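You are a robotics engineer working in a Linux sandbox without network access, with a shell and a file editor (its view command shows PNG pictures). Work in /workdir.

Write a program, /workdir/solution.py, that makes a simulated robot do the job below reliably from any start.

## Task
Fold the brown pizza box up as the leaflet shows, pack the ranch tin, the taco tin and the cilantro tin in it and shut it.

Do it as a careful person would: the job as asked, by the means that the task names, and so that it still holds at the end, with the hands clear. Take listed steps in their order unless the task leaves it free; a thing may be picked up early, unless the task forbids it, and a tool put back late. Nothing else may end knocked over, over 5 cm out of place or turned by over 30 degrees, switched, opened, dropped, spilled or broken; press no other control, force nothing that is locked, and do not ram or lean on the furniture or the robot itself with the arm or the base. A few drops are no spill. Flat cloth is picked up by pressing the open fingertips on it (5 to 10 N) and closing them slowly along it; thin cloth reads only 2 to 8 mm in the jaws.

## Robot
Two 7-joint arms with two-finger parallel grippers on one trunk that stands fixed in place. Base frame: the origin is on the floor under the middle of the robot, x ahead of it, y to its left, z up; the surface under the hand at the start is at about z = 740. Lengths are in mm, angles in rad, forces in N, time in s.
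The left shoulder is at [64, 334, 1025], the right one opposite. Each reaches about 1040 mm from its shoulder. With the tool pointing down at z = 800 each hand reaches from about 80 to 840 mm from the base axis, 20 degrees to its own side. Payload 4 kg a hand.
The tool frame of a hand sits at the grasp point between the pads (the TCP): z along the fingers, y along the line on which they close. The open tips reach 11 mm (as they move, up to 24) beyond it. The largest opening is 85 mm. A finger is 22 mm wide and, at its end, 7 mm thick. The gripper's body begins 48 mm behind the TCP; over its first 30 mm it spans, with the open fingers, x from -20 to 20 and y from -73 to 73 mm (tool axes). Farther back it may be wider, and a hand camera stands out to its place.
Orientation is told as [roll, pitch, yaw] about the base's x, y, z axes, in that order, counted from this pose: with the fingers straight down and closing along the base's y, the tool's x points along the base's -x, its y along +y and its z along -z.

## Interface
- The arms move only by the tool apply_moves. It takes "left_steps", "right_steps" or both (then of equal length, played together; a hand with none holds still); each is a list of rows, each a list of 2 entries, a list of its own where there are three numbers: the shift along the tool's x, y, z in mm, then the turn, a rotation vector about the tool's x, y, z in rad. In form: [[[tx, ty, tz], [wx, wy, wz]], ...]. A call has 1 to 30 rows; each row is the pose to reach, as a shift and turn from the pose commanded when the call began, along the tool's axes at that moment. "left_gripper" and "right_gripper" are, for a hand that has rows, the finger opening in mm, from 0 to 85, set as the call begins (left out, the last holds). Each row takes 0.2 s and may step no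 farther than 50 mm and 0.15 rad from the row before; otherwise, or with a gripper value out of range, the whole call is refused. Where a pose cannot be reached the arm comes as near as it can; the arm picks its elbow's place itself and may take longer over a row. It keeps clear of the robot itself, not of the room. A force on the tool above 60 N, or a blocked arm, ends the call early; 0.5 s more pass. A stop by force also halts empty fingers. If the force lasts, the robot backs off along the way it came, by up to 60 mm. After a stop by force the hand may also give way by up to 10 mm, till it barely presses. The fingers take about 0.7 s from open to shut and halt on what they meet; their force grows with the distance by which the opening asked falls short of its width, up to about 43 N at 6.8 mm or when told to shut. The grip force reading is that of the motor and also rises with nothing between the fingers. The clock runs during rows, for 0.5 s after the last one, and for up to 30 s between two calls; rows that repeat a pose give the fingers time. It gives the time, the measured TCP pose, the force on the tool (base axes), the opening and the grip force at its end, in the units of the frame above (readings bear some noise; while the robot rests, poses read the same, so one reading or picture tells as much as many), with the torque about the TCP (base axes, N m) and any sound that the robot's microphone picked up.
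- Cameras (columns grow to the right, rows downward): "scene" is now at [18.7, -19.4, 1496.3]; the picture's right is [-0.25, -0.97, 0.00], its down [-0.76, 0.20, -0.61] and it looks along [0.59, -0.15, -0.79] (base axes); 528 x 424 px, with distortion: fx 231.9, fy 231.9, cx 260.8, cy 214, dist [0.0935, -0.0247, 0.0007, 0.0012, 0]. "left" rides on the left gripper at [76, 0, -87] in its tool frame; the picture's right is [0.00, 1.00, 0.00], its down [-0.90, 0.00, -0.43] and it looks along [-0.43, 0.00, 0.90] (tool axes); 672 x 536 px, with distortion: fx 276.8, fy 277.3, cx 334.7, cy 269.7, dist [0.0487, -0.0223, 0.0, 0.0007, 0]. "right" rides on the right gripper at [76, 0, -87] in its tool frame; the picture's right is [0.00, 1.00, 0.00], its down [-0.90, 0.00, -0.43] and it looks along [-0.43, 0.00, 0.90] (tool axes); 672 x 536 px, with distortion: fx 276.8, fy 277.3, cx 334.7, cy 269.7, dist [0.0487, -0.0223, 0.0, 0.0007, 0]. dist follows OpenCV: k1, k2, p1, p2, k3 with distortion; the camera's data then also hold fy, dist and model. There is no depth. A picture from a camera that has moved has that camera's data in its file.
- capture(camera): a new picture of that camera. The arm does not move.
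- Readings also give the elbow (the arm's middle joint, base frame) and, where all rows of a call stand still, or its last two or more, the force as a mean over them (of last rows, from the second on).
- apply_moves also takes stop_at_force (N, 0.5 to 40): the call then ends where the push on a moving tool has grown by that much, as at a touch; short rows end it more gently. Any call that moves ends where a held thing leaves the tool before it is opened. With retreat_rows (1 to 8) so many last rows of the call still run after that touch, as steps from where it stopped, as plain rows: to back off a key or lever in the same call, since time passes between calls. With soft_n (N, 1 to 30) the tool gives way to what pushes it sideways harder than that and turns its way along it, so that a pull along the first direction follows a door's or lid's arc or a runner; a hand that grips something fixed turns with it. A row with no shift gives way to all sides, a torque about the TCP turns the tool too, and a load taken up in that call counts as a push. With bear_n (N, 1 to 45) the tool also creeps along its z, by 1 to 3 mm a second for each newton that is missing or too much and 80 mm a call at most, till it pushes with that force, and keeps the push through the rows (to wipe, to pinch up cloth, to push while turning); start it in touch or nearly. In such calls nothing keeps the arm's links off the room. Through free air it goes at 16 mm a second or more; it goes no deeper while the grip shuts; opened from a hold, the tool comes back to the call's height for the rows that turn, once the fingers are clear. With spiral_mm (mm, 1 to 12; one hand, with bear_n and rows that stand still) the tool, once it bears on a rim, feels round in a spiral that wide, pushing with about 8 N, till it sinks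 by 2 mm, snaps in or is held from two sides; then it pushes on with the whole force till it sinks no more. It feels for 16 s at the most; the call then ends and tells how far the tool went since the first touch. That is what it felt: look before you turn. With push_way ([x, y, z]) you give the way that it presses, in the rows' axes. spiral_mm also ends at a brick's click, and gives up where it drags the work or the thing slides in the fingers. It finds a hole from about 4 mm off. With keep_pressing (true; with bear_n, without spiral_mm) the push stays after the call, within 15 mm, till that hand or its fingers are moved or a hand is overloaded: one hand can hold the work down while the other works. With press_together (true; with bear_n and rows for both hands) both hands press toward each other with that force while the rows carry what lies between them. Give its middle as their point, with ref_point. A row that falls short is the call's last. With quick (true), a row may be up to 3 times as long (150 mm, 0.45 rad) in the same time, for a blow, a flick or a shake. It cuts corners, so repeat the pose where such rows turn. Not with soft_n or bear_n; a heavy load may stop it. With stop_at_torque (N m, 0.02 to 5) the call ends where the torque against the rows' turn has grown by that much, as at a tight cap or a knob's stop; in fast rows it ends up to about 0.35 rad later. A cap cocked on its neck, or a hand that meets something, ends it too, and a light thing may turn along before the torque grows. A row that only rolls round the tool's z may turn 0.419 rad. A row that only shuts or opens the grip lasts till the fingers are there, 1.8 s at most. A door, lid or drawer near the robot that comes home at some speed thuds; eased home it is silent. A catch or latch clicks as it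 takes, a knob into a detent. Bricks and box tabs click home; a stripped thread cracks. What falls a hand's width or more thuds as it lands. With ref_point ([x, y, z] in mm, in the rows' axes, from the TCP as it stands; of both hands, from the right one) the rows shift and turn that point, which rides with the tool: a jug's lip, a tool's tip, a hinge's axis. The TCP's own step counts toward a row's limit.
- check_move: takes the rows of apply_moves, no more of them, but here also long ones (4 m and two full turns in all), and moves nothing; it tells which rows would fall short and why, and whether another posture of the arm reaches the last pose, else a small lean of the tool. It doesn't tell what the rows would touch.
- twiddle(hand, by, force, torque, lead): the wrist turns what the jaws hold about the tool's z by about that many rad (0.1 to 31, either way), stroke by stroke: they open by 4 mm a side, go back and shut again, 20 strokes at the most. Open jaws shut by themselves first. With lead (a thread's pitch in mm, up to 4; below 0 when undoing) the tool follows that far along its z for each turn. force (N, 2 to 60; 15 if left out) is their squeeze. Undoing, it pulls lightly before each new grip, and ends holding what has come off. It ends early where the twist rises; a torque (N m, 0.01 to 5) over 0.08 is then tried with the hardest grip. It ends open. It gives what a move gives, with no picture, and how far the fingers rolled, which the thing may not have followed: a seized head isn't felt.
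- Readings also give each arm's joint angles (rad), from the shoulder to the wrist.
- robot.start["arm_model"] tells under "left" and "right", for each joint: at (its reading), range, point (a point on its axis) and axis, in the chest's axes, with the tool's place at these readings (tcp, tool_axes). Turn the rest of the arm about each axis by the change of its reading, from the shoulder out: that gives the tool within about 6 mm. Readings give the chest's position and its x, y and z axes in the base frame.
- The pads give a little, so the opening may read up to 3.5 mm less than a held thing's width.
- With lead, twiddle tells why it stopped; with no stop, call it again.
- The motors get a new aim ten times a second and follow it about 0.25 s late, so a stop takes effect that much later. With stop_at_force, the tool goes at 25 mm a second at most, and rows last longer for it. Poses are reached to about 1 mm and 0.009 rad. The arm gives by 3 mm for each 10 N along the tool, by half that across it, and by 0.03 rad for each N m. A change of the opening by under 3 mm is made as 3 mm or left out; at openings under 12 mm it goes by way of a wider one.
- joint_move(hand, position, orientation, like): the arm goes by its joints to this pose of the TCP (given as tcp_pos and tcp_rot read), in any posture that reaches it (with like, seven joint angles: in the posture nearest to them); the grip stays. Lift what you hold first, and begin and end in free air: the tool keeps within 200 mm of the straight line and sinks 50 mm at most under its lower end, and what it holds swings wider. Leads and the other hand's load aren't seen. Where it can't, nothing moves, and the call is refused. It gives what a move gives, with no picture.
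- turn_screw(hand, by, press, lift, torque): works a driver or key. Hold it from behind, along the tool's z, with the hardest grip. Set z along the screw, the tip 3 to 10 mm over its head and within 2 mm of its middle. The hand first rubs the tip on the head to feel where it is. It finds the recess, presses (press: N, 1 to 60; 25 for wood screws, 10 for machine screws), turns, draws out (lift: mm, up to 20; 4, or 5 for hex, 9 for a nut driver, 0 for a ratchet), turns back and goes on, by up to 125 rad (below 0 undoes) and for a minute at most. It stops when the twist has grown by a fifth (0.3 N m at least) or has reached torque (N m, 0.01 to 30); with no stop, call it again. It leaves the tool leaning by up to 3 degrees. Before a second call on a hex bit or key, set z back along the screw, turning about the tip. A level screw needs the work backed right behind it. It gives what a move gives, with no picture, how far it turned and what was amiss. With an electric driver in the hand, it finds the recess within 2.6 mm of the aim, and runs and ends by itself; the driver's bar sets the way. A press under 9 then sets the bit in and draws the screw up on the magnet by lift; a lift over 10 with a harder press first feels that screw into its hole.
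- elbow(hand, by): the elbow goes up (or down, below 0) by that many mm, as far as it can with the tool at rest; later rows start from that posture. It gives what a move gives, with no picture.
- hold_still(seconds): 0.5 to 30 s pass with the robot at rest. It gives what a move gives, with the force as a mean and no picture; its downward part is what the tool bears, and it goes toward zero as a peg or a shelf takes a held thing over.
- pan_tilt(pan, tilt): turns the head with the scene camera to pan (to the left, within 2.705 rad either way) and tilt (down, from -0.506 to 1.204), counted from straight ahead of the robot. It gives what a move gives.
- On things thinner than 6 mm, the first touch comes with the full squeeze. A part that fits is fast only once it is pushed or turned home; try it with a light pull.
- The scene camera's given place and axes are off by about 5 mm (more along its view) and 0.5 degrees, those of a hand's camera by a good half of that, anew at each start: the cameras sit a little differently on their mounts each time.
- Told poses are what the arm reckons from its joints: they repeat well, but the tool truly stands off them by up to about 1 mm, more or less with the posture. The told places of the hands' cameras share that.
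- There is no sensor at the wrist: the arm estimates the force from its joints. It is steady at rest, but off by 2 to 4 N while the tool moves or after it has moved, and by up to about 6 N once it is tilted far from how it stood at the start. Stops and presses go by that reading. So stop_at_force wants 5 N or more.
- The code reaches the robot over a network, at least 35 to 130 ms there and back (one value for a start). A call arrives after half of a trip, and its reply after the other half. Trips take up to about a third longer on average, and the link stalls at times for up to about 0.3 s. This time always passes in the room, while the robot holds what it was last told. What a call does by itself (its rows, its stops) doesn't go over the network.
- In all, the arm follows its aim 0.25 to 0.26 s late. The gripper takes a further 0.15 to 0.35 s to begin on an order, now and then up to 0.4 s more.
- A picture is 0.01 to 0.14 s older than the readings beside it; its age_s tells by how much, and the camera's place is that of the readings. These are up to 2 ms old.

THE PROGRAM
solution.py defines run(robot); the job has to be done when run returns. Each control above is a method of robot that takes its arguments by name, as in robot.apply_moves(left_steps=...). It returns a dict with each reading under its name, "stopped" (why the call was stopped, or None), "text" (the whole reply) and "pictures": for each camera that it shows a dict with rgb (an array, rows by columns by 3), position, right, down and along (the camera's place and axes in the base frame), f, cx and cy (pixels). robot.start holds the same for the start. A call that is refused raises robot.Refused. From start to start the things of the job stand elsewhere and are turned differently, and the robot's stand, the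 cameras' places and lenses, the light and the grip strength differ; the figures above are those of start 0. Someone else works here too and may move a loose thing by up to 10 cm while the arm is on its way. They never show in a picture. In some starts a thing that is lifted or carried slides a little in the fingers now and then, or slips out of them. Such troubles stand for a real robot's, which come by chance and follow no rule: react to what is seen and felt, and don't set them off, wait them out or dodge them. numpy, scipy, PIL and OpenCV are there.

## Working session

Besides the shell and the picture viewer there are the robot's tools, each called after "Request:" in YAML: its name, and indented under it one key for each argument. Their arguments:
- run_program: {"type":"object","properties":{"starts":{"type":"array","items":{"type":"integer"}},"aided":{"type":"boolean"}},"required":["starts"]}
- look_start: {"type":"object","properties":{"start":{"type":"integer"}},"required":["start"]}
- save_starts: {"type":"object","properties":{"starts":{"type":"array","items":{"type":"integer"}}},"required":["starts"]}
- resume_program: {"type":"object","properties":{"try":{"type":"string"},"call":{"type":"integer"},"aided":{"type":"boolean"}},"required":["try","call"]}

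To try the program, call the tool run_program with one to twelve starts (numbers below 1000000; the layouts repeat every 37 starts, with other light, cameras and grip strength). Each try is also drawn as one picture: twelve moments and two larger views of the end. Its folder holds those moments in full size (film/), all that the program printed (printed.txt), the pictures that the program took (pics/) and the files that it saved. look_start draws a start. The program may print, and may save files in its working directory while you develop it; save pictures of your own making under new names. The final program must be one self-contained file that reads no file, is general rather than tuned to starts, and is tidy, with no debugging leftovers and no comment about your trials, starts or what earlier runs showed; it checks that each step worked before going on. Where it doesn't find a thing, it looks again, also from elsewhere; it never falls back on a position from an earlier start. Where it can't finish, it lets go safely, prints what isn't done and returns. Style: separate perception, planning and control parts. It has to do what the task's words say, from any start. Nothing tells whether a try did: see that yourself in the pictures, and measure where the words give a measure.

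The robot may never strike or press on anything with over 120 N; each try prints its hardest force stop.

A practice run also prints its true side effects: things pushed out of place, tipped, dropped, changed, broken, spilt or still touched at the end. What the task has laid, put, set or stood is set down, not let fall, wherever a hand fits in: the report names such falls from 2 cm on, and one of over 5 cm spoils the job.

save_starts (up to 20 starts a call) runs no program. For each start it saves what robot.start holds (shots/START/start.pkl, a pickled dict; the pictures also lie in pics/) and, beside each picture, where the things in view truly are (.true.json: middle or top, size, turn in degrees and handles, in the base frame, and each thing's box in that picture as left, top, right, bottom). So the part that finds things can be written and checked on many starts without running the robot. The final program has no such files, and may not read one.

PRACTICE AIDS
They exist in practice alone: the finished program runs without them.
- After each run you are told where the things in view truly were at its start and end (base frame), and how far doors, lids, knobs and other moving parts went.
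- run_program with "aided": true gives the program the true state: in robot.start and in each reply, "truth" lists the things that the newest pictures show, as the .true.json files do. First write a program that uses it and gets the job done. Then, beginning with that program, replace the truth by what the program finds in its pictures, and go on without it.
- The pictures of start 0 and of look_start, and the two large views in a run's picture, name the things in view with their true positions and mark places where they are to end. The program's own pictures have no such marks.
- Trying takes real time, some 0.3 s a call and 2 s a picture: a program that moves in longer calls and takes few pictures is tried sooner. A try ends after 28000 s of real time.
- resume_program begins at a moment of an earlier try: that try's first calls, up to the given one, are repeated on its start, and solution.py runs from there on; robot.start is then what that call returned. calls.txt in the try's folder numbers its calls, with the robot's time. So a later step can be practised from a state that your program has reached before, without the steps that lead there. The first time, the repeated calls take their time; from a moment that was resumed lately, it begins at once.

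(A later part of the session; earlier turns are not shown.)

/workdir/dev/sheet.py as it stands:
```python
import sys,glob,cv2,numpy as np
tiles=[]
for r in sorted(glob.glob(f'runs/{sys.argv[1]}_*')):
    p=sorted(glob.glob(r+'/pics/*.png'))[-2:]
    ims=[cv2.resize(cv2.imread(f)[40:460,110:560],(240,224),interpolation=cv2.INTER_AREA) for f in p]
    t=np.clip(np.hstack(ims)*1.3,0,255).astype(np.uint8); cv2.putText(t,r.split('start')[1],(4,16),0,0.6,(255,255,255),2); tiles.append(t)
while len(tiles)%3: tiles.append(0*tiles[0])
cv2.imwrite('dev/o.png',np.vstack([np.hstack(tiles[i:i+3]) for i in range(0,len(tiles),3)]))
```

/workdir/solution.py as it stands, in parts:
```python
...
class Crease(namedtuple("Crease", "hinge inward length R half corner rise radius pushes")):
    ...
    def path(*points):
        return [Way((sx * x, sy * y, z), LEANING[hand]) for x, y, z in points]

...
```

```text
start 2048: the program ran to its end; ended at 618 s after 308 calls; force stops 0; side effects: none; picture: runs/098_start2048/film.png
truly, at the start (base frame, mm): brown pizza box middle [583.0, -158.0, 741.0], turned 23.0 degrees; ranch tin middle [431.0, -509.0, 758.0], turned -82.0 degrees; brown pizza box inside top [582.0, -156.0, 743.0], turned 23.0 degrees; taco tin middle [516.0, -474.0, 758.0], turned -75.0 degrees; cilantro tin middle [607.0, -470.0, 758.0], turned -68.0 degrees; brown pizza box left back ear middle [433.0, -100.0, 741.0], turned to 0.0 degrees (shut 90.0, open 0.0); brown pizza box back wall middle [540.0, -55.0, 741.0], turned to -0.0 degrees (shut 90.0, open 0.0); brown pizza box left lid wing middle [400.0, 5.0, 741.0], turned to 0.0 degrees (shut 90.0, open 0.0); brown pizza box lid middle [499.0, 43.0, 741.0], turned to 0.0 degrees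 (shut 90.0, open 0.0); brown pizza box left side middle [475.0, -203.0, 741.0], turned to 0.0 degrees (shut 90.0, open 0.0); brown pizza box right back ear middle [647.0, -11.0, 741.0], turned to 0.0 degrees (shut 90.0, open 0.0); brown pizza box lid flap middle [459.0, 136.0, 741.0], turned to 0.0 degrees (shut 90.0, open 0.0); brown pizza box right lid wing middle [595.0, 87.0, 741.0], turned to 0.0 degrees (shut 90.0, open 0.0); brown pizza box right side middle [690.0, -113.0, 741.0], turned to 0.0 degrees (shut 90.0, open 0.0); brown pizza box left front ear middle [519.0, -306.0, 741.0], turned to -0.0 degrees (shut 90.0, open 0.0); brown pizza box front wall middle [626.0, -260.0, 741.0], turned to -0.0 degrees (shut 90.0, open 0.0)
truly, at the end (base frame, mm): brown pizza box middle [497.0, -77.0, 741.0], turned -2.0 degrees; brown pizza box wall top middle [495.0, -160.0, 791.0], turned to 88.9 degrees (shut 90.0, open 0.0); brown pizza box front wall middle [495.0, -164.0, 766.0], turned to 89.4 degrees (shut 90.0, open 0.0); brown pizza box inner wall middle [495.0, -157.0, 767.0], turned to 90.2 degrees (shut 90.0, open 0.0); brown pizza box lid flap middle [495.0, -152.0, 764.0], turned to 85.6 degrees (shut 90.0, open 0.0); brown pizza box lid middle [497.0, -70.0, 787.0], turned to 94.2 degrees (shut 90.0, open 0.0); brown pizza box left lid wing middle [412.0, -70.0, 768.0], turned to 96.7 degrees (shut 90.0, open 0.0); brown pizza box right lid wing middle [582.0, -75.0, 768.0], turned to 97.5 degrees (shut 90.0, open 0.0); brown pizza box left side middle [406.0, -74.0, 766.0], turned to 90.0 degrees (shut 90.0, open 0.0); brown pizza box back wall middle [500.0, 10.0, 766.0], turned to 88.1 degrees (shut 90.0, open 0.0); brown pizza box right side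 middle [588.0, -80.0, 766.0], turned to 91.3 degrees (shut 90.0, open 0.0); brown pizza box left back ear middle [435.0, 6.0, 766.0], turned to 94.2 degrees (shut 90.0, open 0.0); brown pizza box right back ear middle [563.0, 2.0, 765.0], turned to 95.4 degrees (shut 90.0, open 0.0); seasoning board middle [518.0, -482.0, 744.0], turned -77.0 degrees; pizza box leaflet middle [894.0, -58.0, 873.0], turned -82.0 degrees
truly, parts that move: brown pizza box left back ear turns from 90 (shut) to 0 (open) degrees: 0 at the start, -61.6 to 172 on the way, 94.2 at the end; brown pizza box back wall turns from 90 (shut) to 0 (open) degrees: -0 at the start, -0.2 to 90.7 on the way, 88.1 at the end; brown pizza box left lid wing turns from 90 (shut) to 0 (open) degrees: 0 at the start, 0 to 166.4 on the way, 96.7 at the end; brown pizza box lid turns from 90 (shut) to 0 (open) degrees: 0 at the start, -1.2 to 94.2 on the way, 94.2 at the end; brown pizza box left side turns from 90 (shut) to 0 (open) degrees: 0 at the start, 0 to 155.6 on the way, 90 at the end; brown pizza box right back ear turns from 90 (shut) to 0 (open) degrees: 0 at the start, -68.8 to 172 on the way, 95.4 at the end; brown pizza box lid flap turns from 90 (shut) to 0 (open) degrees: 0 at the start, 0 to 111.4 on the way, 85.6 at the end; brown pizza box right lid wing turns from 90 (shut) to 0 (open) degrees: 0 at the start, 0 to 168.2 on the way, 97.5 at the end
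The box is folded, packed and shut.
```

```bash
cd /workdir && python3 dev/sheet.py 098 && ls runs/098_start2047 runs/098_start2047/pics && cat runs/098_start2047/printed.txt && grep -n "flap shows" -B30 -A12 solution.py | head -150
```

```text
runs/098_start2047:
calls.txt
film
film.png
pics
printed.txt
solution.py

runs/098_start2047/pics:
000_left.json
000_left.png
000_right.json
000_right.png
000_scene.json
000_scene.png
009_left.json
009_left.png
012_left.json
012_left.png
015_left.json
015_left.png
019_right.json
019_right.png
022_right.json
022_right.png
026_right.json
026_right.png
030_right.json
030_right.png
039_right.json
039_right.png
048_right.json
048_right.png
050_right.json
050_right.png
073_right.json
073_right.png
092_right.json
092_right.png
097_left.json
097_left.png
111_left.json
111_left.png
114_right.json
114_right.png
131_right.json
131_right.png
163_right.json
163_right.png
167_right.json
167_right.png
182_left.json
182_left.png
189_left.json
189_left.png
229_left.json
229_left.png
231_left.json
231_left.png
257_left.json
257_left.png
259_right.json
259_right.png
272_left.json
272_left.png
279_right.json
279_right.png
281_right.json
281_right.png
283_right.json
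283_right.png
290_right.json
290_right.png
299_right.json
299_right.png
302_right.json
302_right.png
304_right.json
304_right.png
306_right.json
306_right.png
314_right.json
314_right.png
322_right.json
322_right.png
326_right.json
326_right.png
328_right.json
328_right.png
330_right.json
330_right.png
337_right.json
337_right.png
346_right.json
346_right.png
348_right.json
348_right.png
370_right.json
370_right.png
Trouble with folding the wings and the flap: the flap shows at 0 degrees.
The box is folded, packed and shut.
```

View /workdir/dev/o.png

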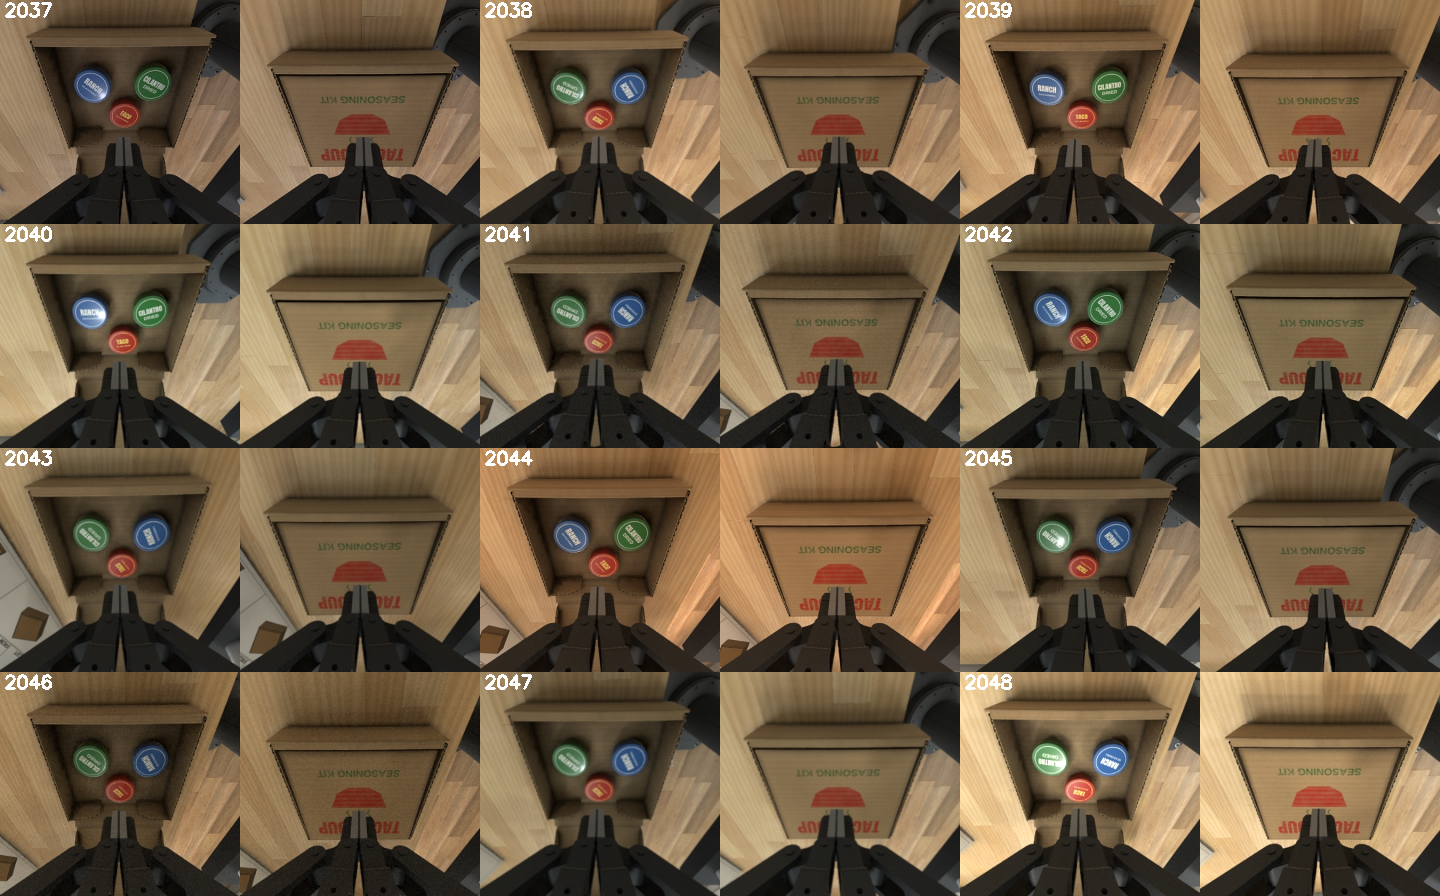

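View /workdir/runs/098_start2047/film.png

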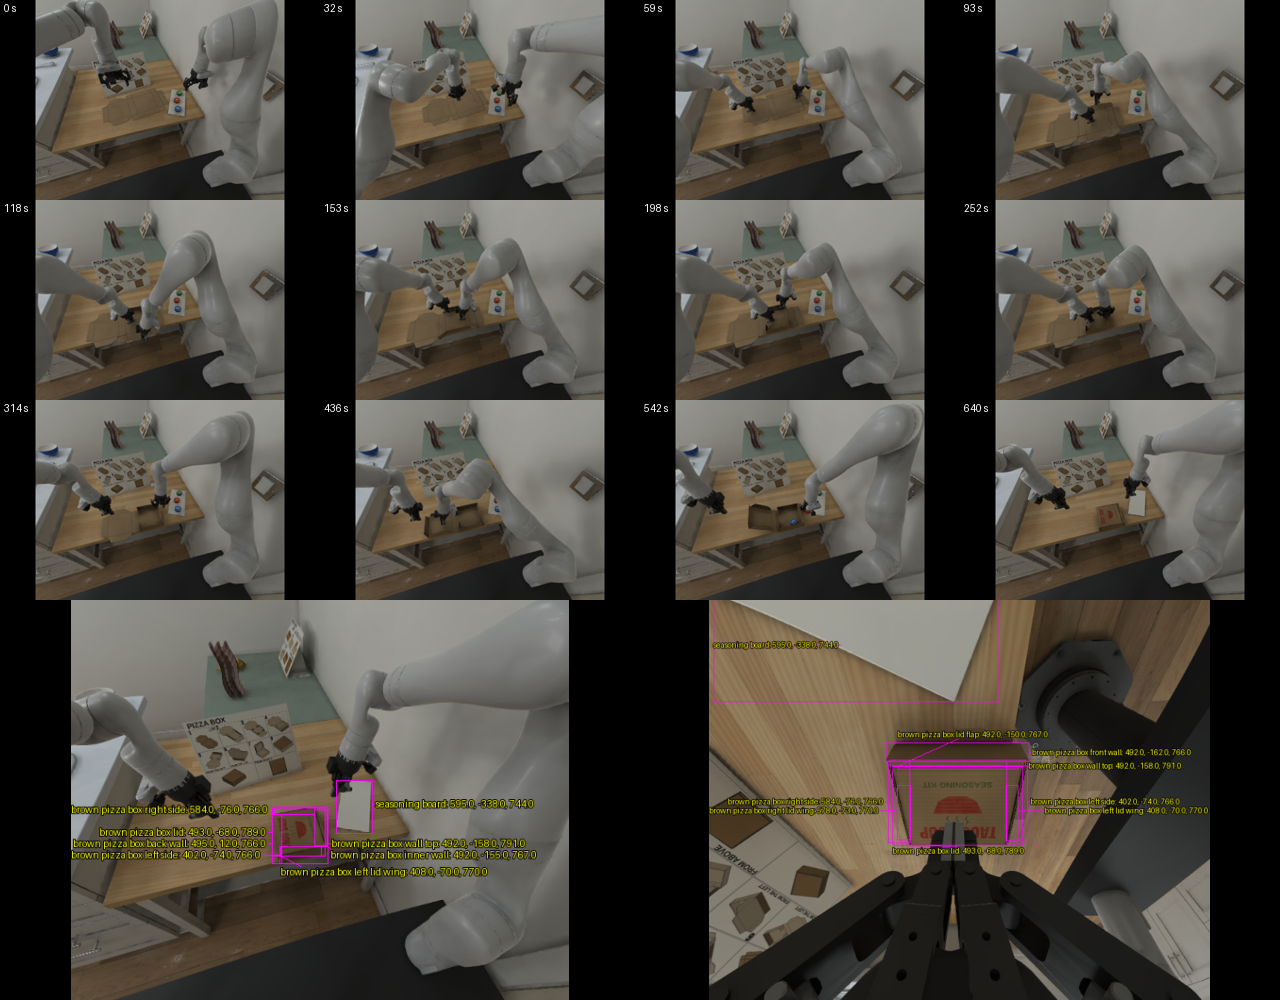

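```bash
cd /workdir && grep -n "shows at" -B22 -A6 solution.py | head -120; python3 - <<'E'
import cv2,numpy as np
r='runs/098_start2047/pics/'
fs=['272_left','279_right','281_right','283_right','290_right','299_right']
ims=[]
for f in fs:
    im=cv2.imread(r+f+'.png'); im=np.clip(im*1.4,0,255).astype(np.uint8); im=cv2.resize(im,(504,402),interpolation=cv2.INTER_AREA); cv2.putText(im,f,(4,18),0,0.7,(255,255,255),2); ims.append(im)
cv2.imwrite('dev/o.png',np.vstack([np.hstack(ims[:3]),np.hstack(ims[3:])]))
E
sed -n 225,275p runs/098_start2047/calls.txt | cut -c1-150
```

```text
452-        response = 0.7 * step / 0.1
453-    else:
454-        response = np.maximum(ridge, np.abs(shifted(bright, 1) - shifted(bright, -1))) / 0.2
455-    clear = cv2.erode(smooth[..., CLEAR], np.ones((5, 5))) > 0.95
456-    return np.where(clear, np.tanh(response), 0).astype(np.float32)
457-
458-
459-FLUTE_PITCH = 7.6
460-
461-
462-def flute_contrast(picture, frame, angles, name):
463-    """How strongly the flutes show along a panel's long cut edge, were it where these angles put it."""
464-    R, t = panel_placements(angles)[name]
465-    corners = np.array([(x, y, CARD / 2) for x, y in PANELS[name].outline])
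466-    a, b = corners[np.abs(corners[:, 0]) == np.abs(corners[:, 0]).max()]
467-    along = np.arange(1, np.linalg.norm(b - a) - 1, FLUTE_PITCH / 8)
468-    bright = picture.sample(frame.world((a + unit(b - a) * along[:, None]) @ R.T + t)[None])[0, :, BRIGHT]
469-    window = np.convolve(np.ones(8), np.ones(24)) / 96
470-    return np.median(np.abs(np.convolve(bright * np.exp(2j * np.pi * along / FLUTE_PITCH), window, "valid")))
471-
472-
473-def measure_by_flutes(picture, frame, angles, name):
474:    """The angle of a side, an ear or a wing; 0 if its cut edge shows at none."""
475-    candidates = np.arange(-60 if name.endswith(" ear") else 10, 126, 1.0)
476-    contrast = [flute_contrast(picture, frame, {**angles, name: angle}, name) for angle in candidates]
477-    contrast = gaussian_filter1d(contrast, 0.7)
478-    stands_out = contrast.max() > np.clip(4 * np.median(contrast), 0.04, 0.11)
479-    return float(candidates[contrast.argmax()]) if stands_out else 0.0
480-
--
1325-            return not any(hangs_from(name, root) for root in unsure)
1326-
1327-        for _ in range(3):
1328-            picture = arm.look()
1329-            fit = find_box(picture, self.angles, [self.frame], sure)
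1330-            if fit.quality < 0.62 or fit.support < 12:
1331-                guesses = search_box(picture, self.angles, self.frame, 130, 30, sure)
1332-                fit = find_box(picture, self.angles, [self.frame, *guesses], sure)
1333-            if fit.quality > 0.45 and fit.support > 12:
1334-                self.frame = fit.frame
1335-                return picture
1336-            arm.move(Pose(arm.aim.p + 50 * UP, arm.aim.R))
1337-        raise Trouble("the box is not to be seen")
1338-
1339-    def folded(self, name):
1340-        return self.angles.get(name, 0) >= FOLDED[name.split()[-1]]
1341-
1342-    def check_folds(self, picture, names):
1343-        for name in names:
1344-            self.angles[name] = measure_fold(picture, self.frame, self.angles, name)
1345-        for name in names:
1346-            if not self.folded(name):
1347:                raise Trouble(f"the {name} shows at {self.angles[name]:.0f} degrees")
1348-
1349-    def note_sides(self, picture):
1350-        for name in pair("side"):
1351-            self.angles[name] = measure_fold(picture, self.frame, self.angles, name) or self.angles[name]
1352-
1353-    def note_tins(self, picture):
225 457.8 s apply_moves
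226 459.4 s apply_moves
227 460.7 s apply_moves
228 466.1 s apply_moves
229 469.1 s apply_moves
230 471.1 s apply_moves
231 471.2 s capture
232 472.8 s apply_moves
233 474.9 s apply_moves
234 475.9 s apply_moves
235 477.9 s apply_moves
236 483.9 s joint_move
237 484.0 s capture
238 485.4 s apply_moves
239 485.5 s capture
240 488.0 s apply_moves
241 488.1 s capture
242 489.0 s apply_moves
243 490.7 s apply_moves
244 492.9 s apply_moves
245 493.9 s apply_moves
246 497.1 s apply_moves
247 498.7 s apply_moves
248 498.8 s capture
249 500.0 s apply_moves
250 502.4 s apply_moves
251 504.2 s apply_moves
252 505.8 s apply_moves
253 512.4 s apply_moves
254 515.4 s apply_moves
255 516.9 s elbow
256 517.0 s capture
257 519.2 s apply_moves
258 528.7 s joint_move
259 528.8 s capture
260 530.3 s apply_moves
261 530.4 s capture
262 532.8 s apply_moves
263 532.9 s capture
264 533.8 s apply_moves
265 535.6 s apply_moves
266 537.8 s apply_moves
267 538.8 s apply_moves
268 541.7 s apply_moves
269 543.3 s apply_moves
270 543.4 s capture
271 545.7 s apply_moves
272 548.1 s apply_moves
273 549.9 s apply_moves
274 551.2 s apply_moves
275 557.9 s apply_moves
```

View /workdir/dev/o.png

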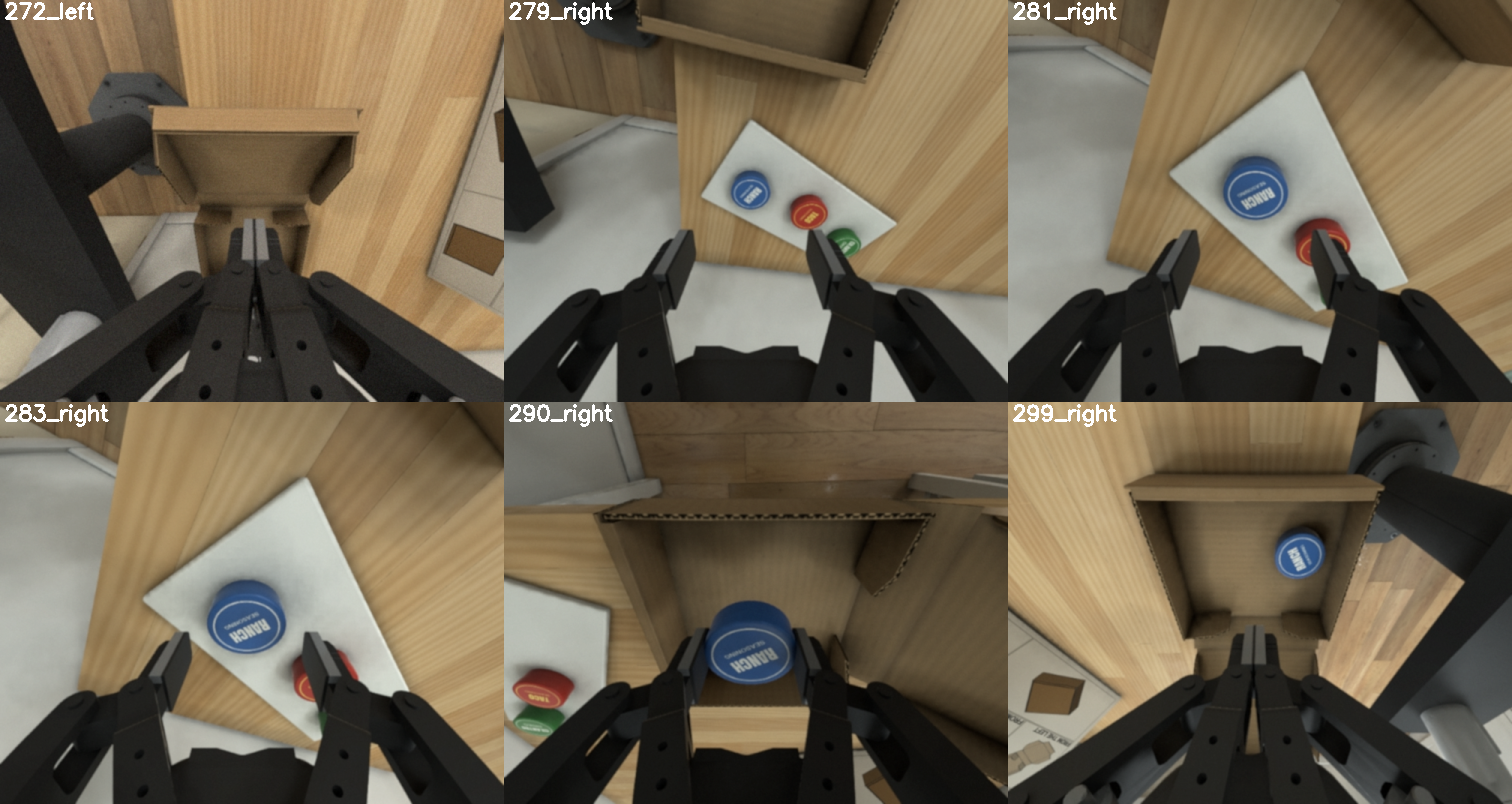

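```bash
cd /workdir && python3 - <<'E'
import cv2,numpy as np
r='runs/098_start2047/pics/'
fs=['229_left','231_left','257_left','259_right','272_left']
ims=[]
for f in fs:
    im=cv2.imread(r+f+'.png'); im=np.clip(im*1.3,0,255).astype(np.uint8); im=cv2.resize(im,(504,402),interpolation=cv2.INTER_AREA); cv2.putText(im,f,(4,18),0,0.7,(255,255,255),2); ims.append(im)
ims.append(ims[0]*0)
cv2.imwrite('dev/o.png',np.vstack([np.hstack(ims[:3]),np.hstack(ims[3:])]))
E
grep -n "def measure_fold" -A32 solution.py; grep -n "wings and the flap" -B3 -A3 solution.py; grep -n "def fold_lid\|def fold_wings\|def crease_lid\|def .*flap" solution.py
```

```text
493:def measure_fold(picture, frame, angles, name):
494-    if name == "flap":
495-        return measure_by_outline(picture, frame, angles, name, range(40, 81, 2))
496-    if name == "back wall":
497-        return measure_by_outline(picture, frame, angles, name, range(20, 56))
498-    return measure_by_flutes(picture, frame, angles, name)
499-
500-
501-def find_table_edge(pictures, blank):
502-    """The x of the table's front edge, or None: a long step in colour that two views agree on."""
503-    xs, ys = np.arange(blank.x - 420, blank.x - 50, 2.0), np.arange(blank.y - 350, blank.y + 420, 4.0)
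504-    x, y = np.meshgrid(xs, ys, indexing="ij")
505-    on = blank.local(np.dstack([x, y, 0 * x]))
506-    bare = (np.abs(on[..., 0]) > 150) | (on[..., 1] < -205) | (on[..., 1] > 350)
507-    votes = []
508-    for picture in pictures:
509-        layers = picture.layers.copy()
510-        layers[..., CLEAR] = 1
511-        top = cv2.blur(picture.top_view(xs, ys, 0, layers), (5, 3))
512-        beyond, before = np.roll(top, -3, 0), np.roll(top, 3, 0)
513-        usable = bare & (np.minimum(beyond, before)[..., CLEAR] > 0.99) & (beyond[..., TINT] > 0.3)
514-        usable[:4] = usable[-4:] = False
515-        change = beyond - before
516-        step = np.minimum(np.hypot(change[..., BRIGHT], 2 * change[..., TINT]) / 0.3, 1)
517-        votes.append((step * usable).sum(1) / np.maximum(usable.sum(1), 40))
518-    agreed = np.sort(votes, 0)[-2]
519-    if agreed.max() < 0.55:
520-        return None
521-    return xs[agreed > 0.9 * agreed.max()].max() - 4
522-
523-
524-def find_clear_depth(pictures, blank):
525-    """The x up to which the table behind the blank is seen to be bare."""
1268-            ("rolling the front wall", self.roll_front),
1269-            ("locking the front wall", self.lock_front),
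1270-            ("raising the back wall", self.raise_back),
1271:            ("folding the wings and the flap", self.fold_lid_edges),
1272-            ("raising the lid", self.raise_lid),
1273-            *[(f"packing the {name} tin", partial(self.pack, name)) for name in TIN_COLOURS],
1274-            ("checking the tins", self.check_tins),
1611:    def fold_lid_edges(self):
```

View /workdir/dev/o.png

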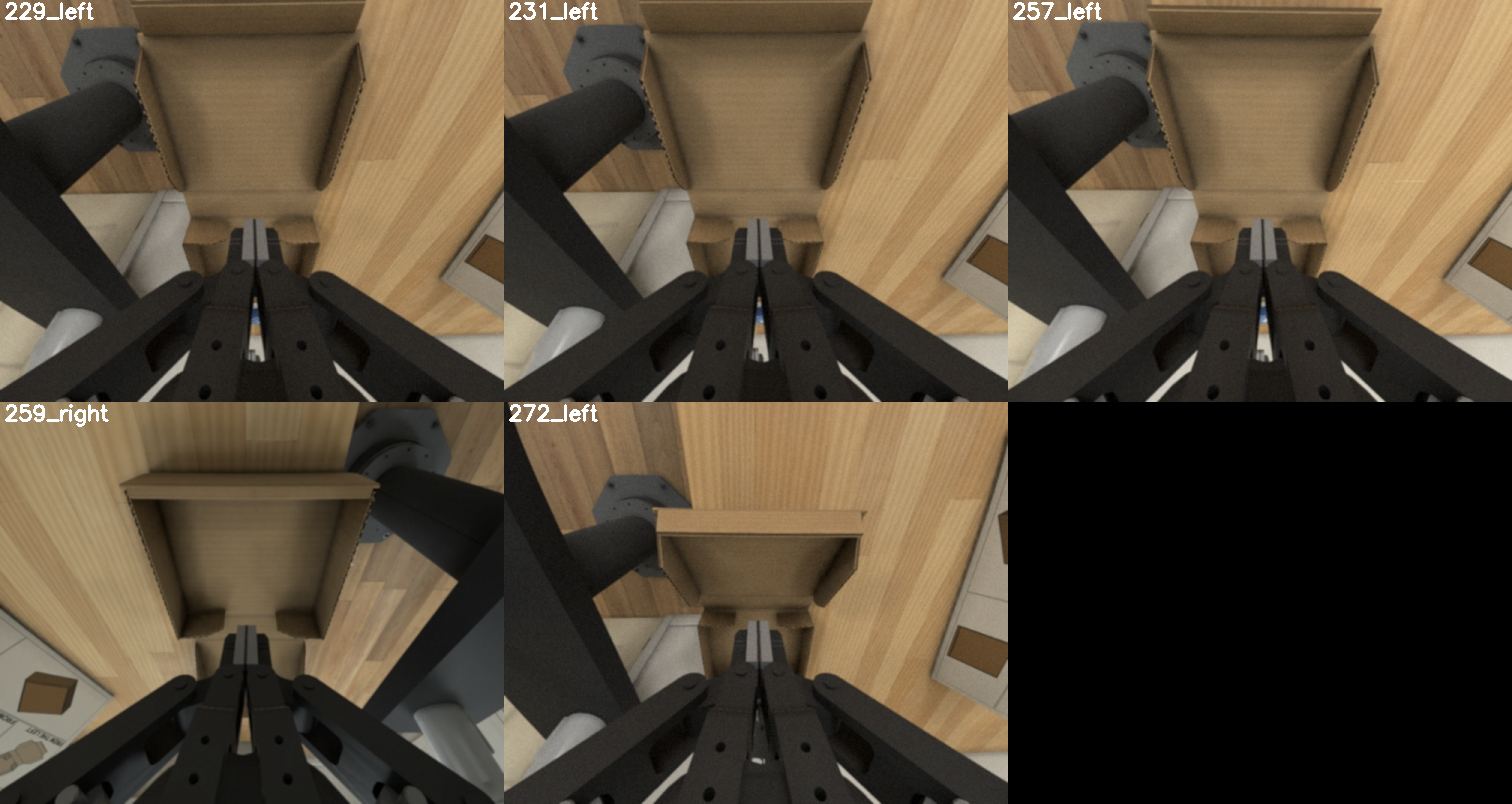

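```bash
cd /workdir && sed -n 482,492p solution.py; sed -n 1275,1324p solution.py; sed -n 1595,1690p solution.py; ls src dev | head -120
```

```text
def measure_by_outline(picture, frame, angles, name, candidates):
    """The angle at which the free edges beyond a fold show; 0 unless clearly better than lying flat."""
    def strength(angle):
        marks = Marks({**angles, name: angle}, lambda panel: hangs_from(panel, name), hinges=False)
        match = Match(picture, marks, frame, reach=4)
        return match.strength(slack=2.5)[0].sum() / max(match.seen.sum(), 8)

    best = max(candidates, key=strength)
    return float(best) if strength(best) > max(strength(0), strength(4)) + 0.25 else 0.0


            ("shutting the lid", self.shut),
        ]

    def run(self):
        steps = self.steps()
        for number, (what, step) in enumerate(steps):
            if not self.do(what, step):
                print("Not done: " + ", ".join(name for name, _ in steps[number:]) + ".")
                return
        print("The box is folded, packed and shut.")

    def do(self, what, step):
        """Try a step till it works, as long as both hands get clear after each failure."""
        for self.attempt in range(self.TRIES):
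            try:
                step()
                return True
            except Trouble as trouble:
                print(f"Trouble with {what}: {trouble}.")
            last = self.attempt == self.TRIES - 1
            # One hand may be caught under the other, so the first gets a second go.
            self.let_go(self.right, last)
            if not all([self.let_go(self.left, last), self.let_go(self.right, last)]):
                break
        return False

    def let_go(self, arm, for_good):
        """Lift a hand off the card. A tin is kept for the next try, or else set down."""
        try:
            arm.aim = arm.unloaded()
            if arm is self.right and self.holds_tin():
                if not for_good:
                    arm.rise(RIM_Z + 25)
                    return True
                arm.touch_down(TABLE, Way(arm.tip(TABLE) * (1, 1, 0), arm.aim.R, gap=TIN_WIDTH))
                arm.grip(TIN_RELEASE)
            elif 1.5 < arm.gap < 20:
                arm.grip(30)
            arm.rise(130)
            arm.aim = arm.pose
            return True
        except Trouble as trouble:
            print(f"The {arm.name} hand is not clear: {trouble}.")
            return False

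    # ---- looking

    def look(self, arm, unsure=()):
        """Find the box again from where a hand is, leaving out the panels whose angles are unsure."""
        def sure(name):
        arm.follow(frame, *[under_lid(angle, length, 0) for angle in (95, 80, 65, 50, 40)],
                   under_lid(36, length, -25), step=30)
        arm.travel(frame, over_lid(320), over_lid(200))
        self.angles["lid"] = 4
        self.check_folds(arm.look(), ["back wall"])

    def raise_back(self):
        """Crease the back wall, then lay the lid back so that the table can bear it for its own folds."""
        self.pinch_front()
        self.swing_lid_up(LID_LENGTH + FLAP_LENGTH)
        self.left.follow(self.frame, *lay_back_path(), step=30)
        self.rig.wait(3)
        self.left.travel(self.frame, leaning("left", 0, 240, 140))
        self.angles.update({"back wall": 1, "lid": 0})
        self.unpinch_front()

    def fold_lid_edges(self):
        arm, view = self.left, leaning("left", 0, 220, 140)
        folds = {"far wing": (wing_crease(1), 168, 4), "near wing": (wing_crease(-1), 168, 4),
                 "flap": (FLAP_CREASE, 115, 3)}
        arm.travel(self.frame, view)
        self.look(arm, folds)
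        arm.travel(self.frame, leaning("left", 0, 340, 120))
        self.right.travel(self.frame, leaning("right", 0, -60, 130), leaning("right", 0, 195, 130), grip=0)
        holder = Holder(self.right, self.frame, 195, 35, above=100)
        for name, (crease, end, dwell) in folds.items():
            if not self.folded(name):
                clear = crease.way(vec(crease.edge()[0], 320, 110))
                holder.brace(7 * crease.inward)
                arm.travel(self.frame, clear)
                if self.angles.get(name, 0) < 30:
                    crease = raise_edge(arm, self.frame, crease, holder)
                arm.follow(self.frame, *crease.sweep_over(end), crease.sweep(end, 5))
                self.rig.wait(dwell)
                arm.follow(self.frame, *crease.sweep_back(end), clear)
                self.angles[name] = 0.57 * end
        arm.travel(self.frame, leaning("left", 0, 340, 120))
        holder.release(110)
        self.right.travel(self.frame, leaning("right", 0, 150, 130), leaning("right", 0, -60, 130))
        arm.travel(self.frame, view)
        self.check_folds(self.look(arm, folds), folds)

    def raise_lid(self):
        self.pinch_front()
        self.swing_lid_up(LID_LENGTH + 1)
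        self.left.travel(self.frame, over_lid(320), behind_lid(200))
        self.unpinch_front()

    # ---- the tins

    def pack(self, name):
        """A tin that has slipped is taken up and set in its place afresh, even if it fell into the box."""
        self.packed.pop(name, None)
        if self.holds_tin():
            self.place_tin(name)
        else:
            self.tins[name] = self.seek_tin(name)
            if name in self.slipped or not lies_packed(self.frame.local(self.tins[name].foot)):
                self.slipped.discard(name)
                self.pick_tin(name)
                self.place_tin(name)
        self.note_packed(self.view_tray(), name)
        if name not in self.packed:
            raise Trouble(f"the {name} tin does not lie well in the box")

    def check_tins(self):
        picture = self.view_tray()
        for name in TIN_COLOURS:
            self.packed.pop(name, None)
            self.note_packed(picture, name)
        for name in TIN_COLOURS:
            if name not in self.packed:
                self.pack(name)

    def note_packed(self, picture, name):
        tin = find_tin(picture, name, CARD)
        if tin and tin.likeness > 0.6:
            self.tins[name], place = tin, self.frame.local(tin.foot)[:2]
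            if lies_packed(place):
                self.packed[name] = place

    def seek_tin(self, name):
        """Look for a tin where it was last seen, then about the board and the box."""
        arm, last = self.right, self.tins[name].foot
        places = [last, (last + self.frame.origin) / 2, self.frame.origin, self.first_seen[name],
                  self.frame.world((-120, -150, 0)), self.frame.world((120, -150, 0))]
        arm.rise(130)
        arm.grip(TIN_OPENING)
        for heading in (-80, -30):
            for x, y, _ in places:
                view = Way((min(x, 720), max(y + 60, self.wall_y + 130), 160), tin_tool(heading, 10))
                arm.swing(TABLE, view, swivel=0.25)
                tin = find_standing_tin(arm.look(), name, self.frame)
                if tin and tin.likeness > 0.5:
                    return tin
        raise Trouble(f"the {name} tin is not to be seen")
dev:
final_085.py
final_096.py
flutes.pkl
geo.py
kin.py
lay.py
lib0.py
lib1.py
lib2.py
lib3.py
load.py
margins.py
o.png
o1.py
o2.py
o3.py
p1.py
p2.py
p3.py
p4.py
p5.py
p6.py
p7.py
p8.py
p9.py
peek.py
poses.json
sheet.py
snap.py
src_060
src_066
src_068
src_075
src_081
src_082
src_083
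src_084
src_085
src_095
sw.py
t1.py
t2.py
t3.py
t4.py
t_ear.py
t_flute.py
t_flute2.py
t_loose.py
t_reach.py
t_survey.py
tables.json
tail.py
templ.npy
top.py
vis.py
w1.py
w2.py
w3.py
w4.py
w5.py
x.py
x_front.py
x_low.py
x_mix.py
x_shut.py
x_slip.py
x_true.py

src:
10_geometry.py
20_model.py
30_perception.py
32_folds.py
34_table.py
40_planning.py
50_control.py
60_job.py
```

```bash
cd /workdir && python3 - <<'E'
import glob,cv2,numpy as np,os
tiles=[]
for r in sorted(glob.glob('runs/09[678]_*')):
    ls=sorted(glob.glob(r+'/pics/*_left.png'))
    f=ls[-2]
    if r.endswith('2047'): f=r+'/pics/229_left.png'
    im=cv2.imread(f)[:110,140:540]; im=np.clip(im*1.3,0,255).astype(np.uint8)
    cv2.putText(im,r[-4:]+' '+os.path.basename(f)[:3],(130,100),0,0.6,(255,255,255),2)
    tiles.append(cv2.copyMakeBorder(im,3,0,0,3,cv2.BORDER_CONSTANT,value=(255,0,0)))
while len(tiles)%4: tiles.append(tiles[0]*0)
cv2.imwrite('dev/o.png',np.vstack([np.hstack(tiles[i:i+4]) for i in range(0,len(tiles),4)]))
E
grep -n "^def leaning" -A12 solution.py; grep -n "^FOLDED" -A2 solution.py; cat dev/margins.py | head -60; cat build
```

```text
631:def leaning(hand, x, y, z, force=(0, 0, 0)):
632-    return Way((x, y, z), LEANING[hand], force, HALF_WIDTH)
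633-
634-
635-def wrist_reach(frame, way, shoulder):
636-    return np.linalg.norm(frame.world(way.tip - 335 * way.R[:, 2]) - shoulder)
637-
638-
639-def board_reach(tins):
640-    """The y of the board's leftmost corner, from the tins that stand in a row along it."""
641-    middle = np.mean(tins, 0)
642-    along = np.linalg.svd(tins - middle)[2][0]
643-    return middle[1] + BOARD_SIZE @ np.abs(along[:2]) / 2
1245:FOLDED = {"side": 83, "ear": 76, "wing": 83, "flap": 48, "wall": 22}
1246-
1247-
import sys,re,collections,glob,numpy as np
D=collections.defaultdict(list)
for f in sum([sorted(glob.glob(f'runs/{r}_start*/log.txt')) for r in sys.argv[1:]],[]):
    step=None; run=f.split('/')[1]; best=None
    def flush():
        global best
        if best: D[f'{step:02d} look q'].append((best[1],run)); D[f'{step:02d} look s'].append((best[2],run))
        best=None
    for l in open(f):
        m=re.match(r'\s+fit .* q([\d.]+) s(\d+)( mount)?',l)
        if m:
            q,s=float(m[1]),int(m[2])
            if m[3]: flush(); D['01 calib q'].append((q,run))
            elif not best or q*s>best[0]: best=(q*s,q,s)
            continue
        if step!=0 or l.startswith('=='): flush()
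        m=re.match(r'== (\d+)',l)
        if m: step=int(m[1]); step=11 if 11<=step<=14 else step
        m=re.match(r'\s+(?:far |near )?([a-z ]+)=(-?\d+) true',l)
        if m: D[f'{step:02d} {m[1]}'].append((int(m[2]),run))
        m=re.match(r'\s+tin \w+ h3.0 \[.*like ([\d.]+)',l)
        if m: D[f'{step:02d} tin in box'].append((float(m[1]),run))
for k in sorted(D):
    v=sorted(D[k]); a=[x for x,_ in v]
    print(f'{k:16s} n{len(a):4d}',np.percentile(a,[0,2,10,50,100]).round(2).tolist(),v[0][1])
#!/bin/bash
# ./build            final program
# ./build dev [first last [statefile]] [< extra code]
cd /workdir; cat src/*.py > solution.py
if [ "$1" = dev ]; then
  cat dev/tail.py >> solution.py
  echo "FIRST,LAST=${2:-0},${3:-99}" >> solution.py
  if [ -n "$4" ]; then python3 -c "import json,sys;print('STATE=',repr(json.load(open('$4'))))" >> solution.py; fi
  if [ -n "$X" ]; then cat $X >> solution.py; fi
fi
python3 -m py_compile solution.py; date
```

View /workdir/dev/o.png

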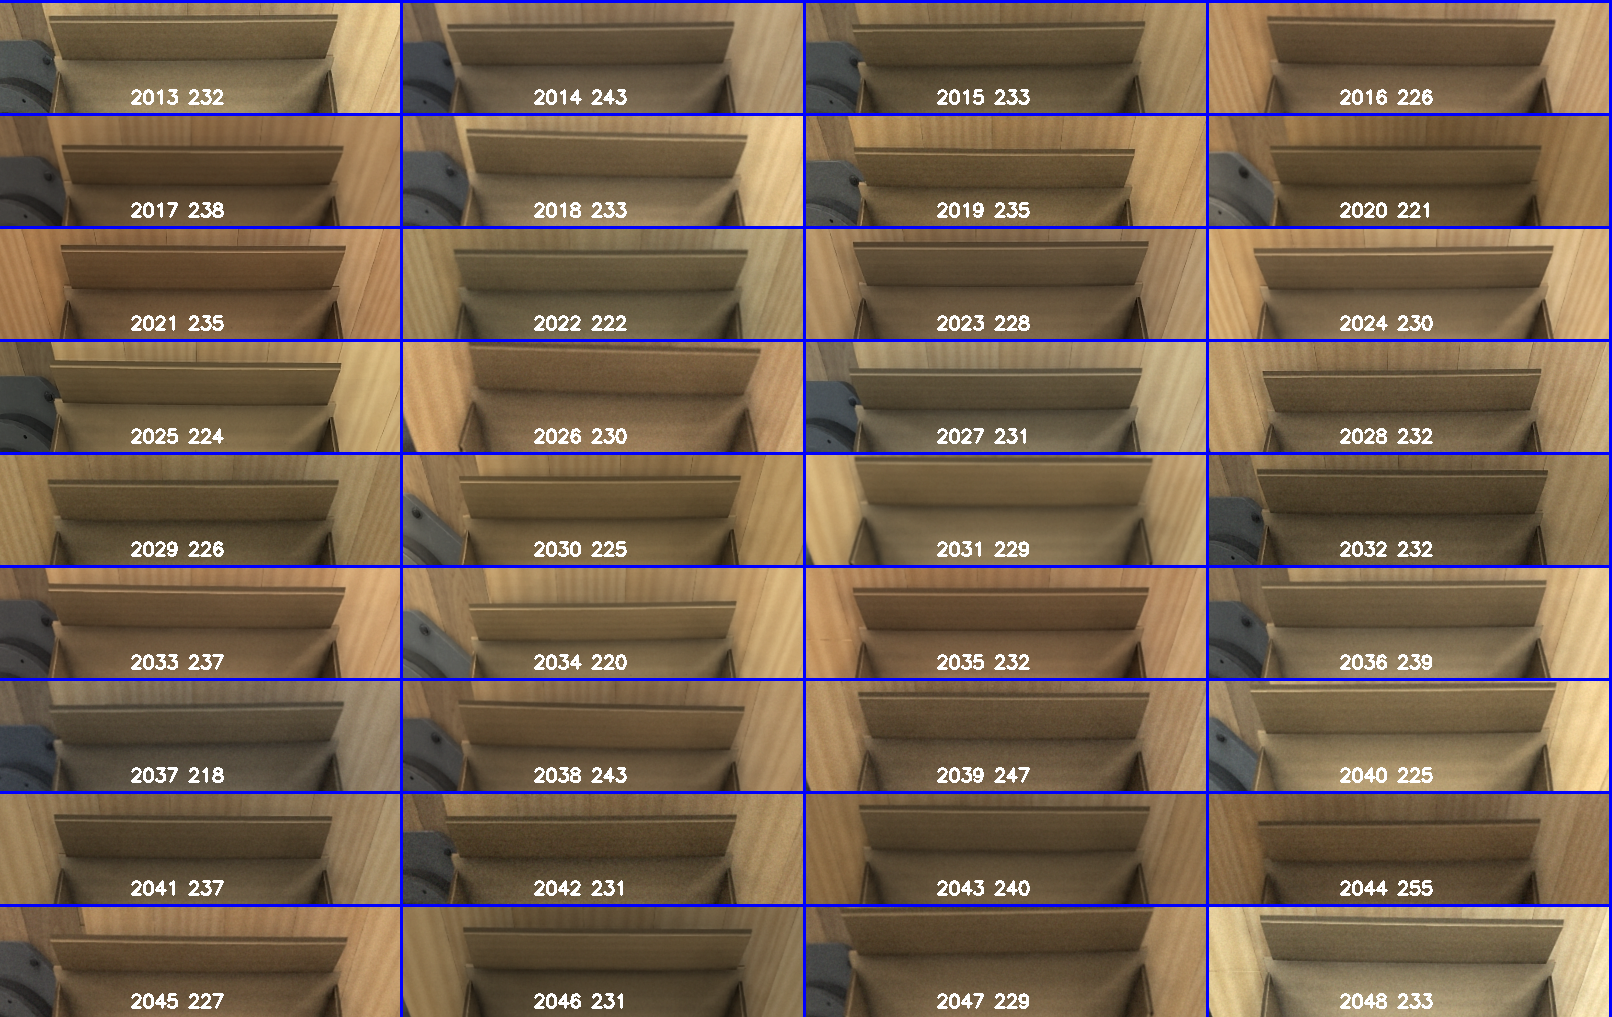

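```bash
cd /workdir && cp -r src dev/src_098 && python3 dev/margins.py 095 094 2>/dev/null | grep -E "^(08|09|10)"; sed -n 1256,1276p solution.py; sed -i 's/arm, view = self.left, leaning("left", 0, 220, 140)/arm, view = self.left, leaning("left", 0, 234, 145)/' src/60_job.py && diff -r src dev/src_098; cat dev/tail.py | head -90
```

```text
        self.angles = {}
        self.tins, self.first_seen, self.packed, self.slipped = {}, {}, {}, set()
        self.edge = self.wall_y = self.grip_tilt = None

    def steps(self):
        return [
            ("finding the blank", self.survey),
            ("lining up the cameras", self.calibrate),
            ("laying the blank out", self.lay_out),
            ("folding the sides", self.fold_sides),
            ("folding the back ears", self.fold_back_ears),
            ("folding the front ears", self.fold_front_ears),
            ("rolling the front wall", self.roll_front),
            ("locking the front wall", self.lock_front),
            ("raising the back wall", self.raise_back),
            ("folding the wings and the flap", self.fold_lid_edges),
            ("raising the lid", self.raise_lid),
            *[(f"packing the {name} tin", partial(self.pack, name)) for name in TIN_COLOURS],
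            ("checking the tins", self.check_tins),
            ("shutting the lid", self.shut),
        ]
diff -r src/60_job.py dev/src_098/60_job.py
375c375
<         arm, view = self.left, leaning("left", 0, 234, 145)
---
>         arm, view = self.left, leaning("left", 0, 220, 140)


# ================= DEV TAIL =================
import sys, pickle, base64, builtins, json, traceback
np.set_printoptions(suppress=True,precision=1,linewidth=250)
_LOG=open('log.txt','w')
def print(*a,**k): builtins.print(*a,file=_LOG,flush=True)
KEYS=['left side','right side','left front ear','right front ear','left back ear','right back ear','front wall','wall top','inner wall','back wall','lid','left lid wing','right lid wing','lid flap']
SH=['Ns','Fs','Nfe','Ffe','Nbe','Fbe','fw','top','in','bw','lid','Nw','Fw','flap']
PIV={'left side':(-91.4,0),'right side':(91.4,0),'front wall':(0,-86.6),'back wall':(0,86.6)}
G={'n':0,'ang':{},'job':None,'tf':None,'T':{}}
def tru(r):
    t=r.get('truth') or []
    if isinstance(t,dict): t=t['things']
    return {x['name'].replace('brown pizza box','').strip():x for x in t}
def true_frame(t):
    if '' not in t: return None
    b=t['']; a=[(0,0)]; w=[b['centre'][:2]]
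    for k,v in PIV.items():
        if k in t: a.append(v); w.append(t[k]['pivot'][:2])
    a=np.array(a,float); w=np.array(w,float); a0=a-a.mean(0); w0=w-w.mean(0)
    y=np.arctan2((a0[:,0]*w0[:,1]-a0[:,1]*w0[:,0]).sum(),(a0*w0).sum())/DEG if len(a)>3 else b['yaw']
    o=w.mean(0)-turn(UP,y)[:2,:2]@a.mean(0)
    return Frame(o[0]+OFF[0],o[1]+OFF[1],y)
OFF=(0.5,0.5)
def fr(F): return f'({F.x:.1f},{F.y:.1f},{F.yaw:.1f})'
def dfr(F,T): return f'({F.x-T.x:.1f},{F.y-T.y:.1f},{F.yaw-T.yaw:.1f})' if T else '-'
_call=Rig.call
def call(self,control,**a):
    r=_call(self,control,**a); G['n']+=1
    f=sys._getframe(1); names=[]
    while f:
        if f.f_code.co_name not in ('play','move','follow','call','run','<module>','look2','step2'): names.append(f.f_code.co_name)
        if f.f_code.co_name=='step2': break
        f=f.f_back
    t=tru(r); G['T'].update(t); G['last']=t; tf=true_frame(t); G['tf']=tf or G['tf']; F=G['job'].frame or TABLE
    s=f"{G['n']:3d} {r.get('time_s',0):5.1f} {'<'.join(names[:2])} {'' if control=='apply_moves' else control}"
    if control!='capture':
        for arm in (self.left,self.right):
            if arm.name+'_steps' in a or a.get('hand')==arm.name or control=='hold_still':
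                s+=f" {arm.name[0].upper()}{arm.tip(F)} F{arm.force(F).round(0).astype(int)} g{arm.gap:.0f}"+(f"/{arm.read('grasp_force'):.0f}N" if arm.opening==44 else '')
                if abs(arm.elbow_offset())>35 or control=='elbow': s+=f" eo{arm.elbow_offset():.0f}"
                if arm.name=='right' and arm.read('elbow')[1]<-350: s+=f" ELB{arm.read('elbow')[1]:.0f}"
                if control!='apply_moves' and control!='hold_still': s+=f" q{arm.read('joint angles')}"
    for k,sh in zip(KEYS,SH):
        if k in t and abs(t[k]['now']-G['ang'].get(k,0))>1.4: G['ang'][k]=t[k]['now']; s+=f" {sh}={t[k]['now']:.0f}"
    for k in ('ranch tin','taco tin','cilantro tin'):
        if k in t:
            c=np.array(t[k]['centre'],float); o=G.setdefault(k,c)
            if np.abs(c-o).max()>2.5: G[k]=c; s+=f" {k[:2]}{F.local(c).round().astype(int)}"+(f"tilt{t[k]['tilt']}" if t[k]['tilt'] else '')
    if tf and (G.get('shown') is None or tf.apart(G['shown'])>3): G['shown']=tf; s+=f" box{fr(tf)}"+(f" tilt{t['']['tilt']}" if t['']['tilt'] else '')
    s+=' '+' '.join(l for l in r['text'].split('\n') if any(w in l for w in ('heard','short','reach','meet')) and 'truth' not in l and control!='elbow')[:160]
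    if r.get('stopped'): s+=' STOP '+r['stopped'][:140]
    print(' '.join(s.split()).replace('[ ','['))
    return r
Rig.call=call
_fit=fit_box
def fit_box(pictures,angles,frame,wanted=lambda n:True,calibrate=False):
    f=_fit(pictures,angles,frame,wanted,calibrate)
    print(f"    fit {fr(f.frame)} err{dfr(f.frame,G['tf'])} q{f.quality:.2f} s{f.support:.0f}"+(f" mount {f.mount[:3]} {f.mount[3:]*1000}" if calibrate else ''))
    if not calibrate:
        with open('fits.jsonl','a') as o: o.write(json.dumps(dict(n=G['n'],angles=angles,sure=[n for n in PANELS if wanted(n)],frame=[frame.x,frame.y,frame.yaw],mount=list(pictures[0].mount),cast=pictures[0].cast.tolist(),tf=G['tf'] and [G['tf'].x,G['tf'].y,G['tf'].yaw],true={k:G['T'][k]['now'] for k in KEYS if k in G['T']}))+'\n')
    return f
_mf=measure_fold
def measure_fold(picture,frame,angles,name,*a,**k):
    r=_mf(picture,frame,angles,name,*a,**k); key=name.replace('far','right').replace('near ','left ').replace('wing','lid wing').replace('flap','lid flap')
    T=G['T'].get(key,{}).get('now'); print(f"    {name}={r:.0f} true {T}"+(' MISMEASURED' if T is not None and abs(T-r)>8 else '')); return r
_ft=find_tin
def find_tin(picture,name,height=BOARD_HEIGHT):
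    t=_ft(picture,name,height); T=G['T'].get(name+' tin')
    if G['n']: print(f"    tin {name} h{height}",t and f"{t.foot} like {t.likeness:.2f}",T and (T['centre'],T['tilt']))
    return t
_pw=plan_work_frames
def plan_work_frames(blank,edge,clear,tins):
    r=_pw(blank,edge,clear,tins); print(f"    plan blank{fr(blank)} edge {edge} clear +{clear-blank.x:.0f} ->",fr(r[0]),fr(r[1])); return r
_pg=plan_tin_grip
def plan_tin_grip(foot,obs,sh):
    r=_pg(foot,obs,sh); print('    grip',r,'crowding %.1f'%crowding(about_tin(foot,tin_tool(*r),r[1]),obs)); return r
FINE=()
_play=Rig.play
def play(self,paths,grips=None,may_stop=False,**o):
    f=sys._getframe(1); names=set()
    while f: names.add(f.f_code.co_name); f=f.f_back
    if not names&set(FINE) or 'travel' in names or '__init__' in names: return _play(self,paths,grips,may_stop,**o)
    n=max(map(len,paths.values()))
    for i in range(n):
        if not _play(self,{a:p[i:i+1] for a,p in paths.items()},grips if i==0 else None,may_stop,**o): return False
    return True
Rig.play=play
_steps=Job.steps
```

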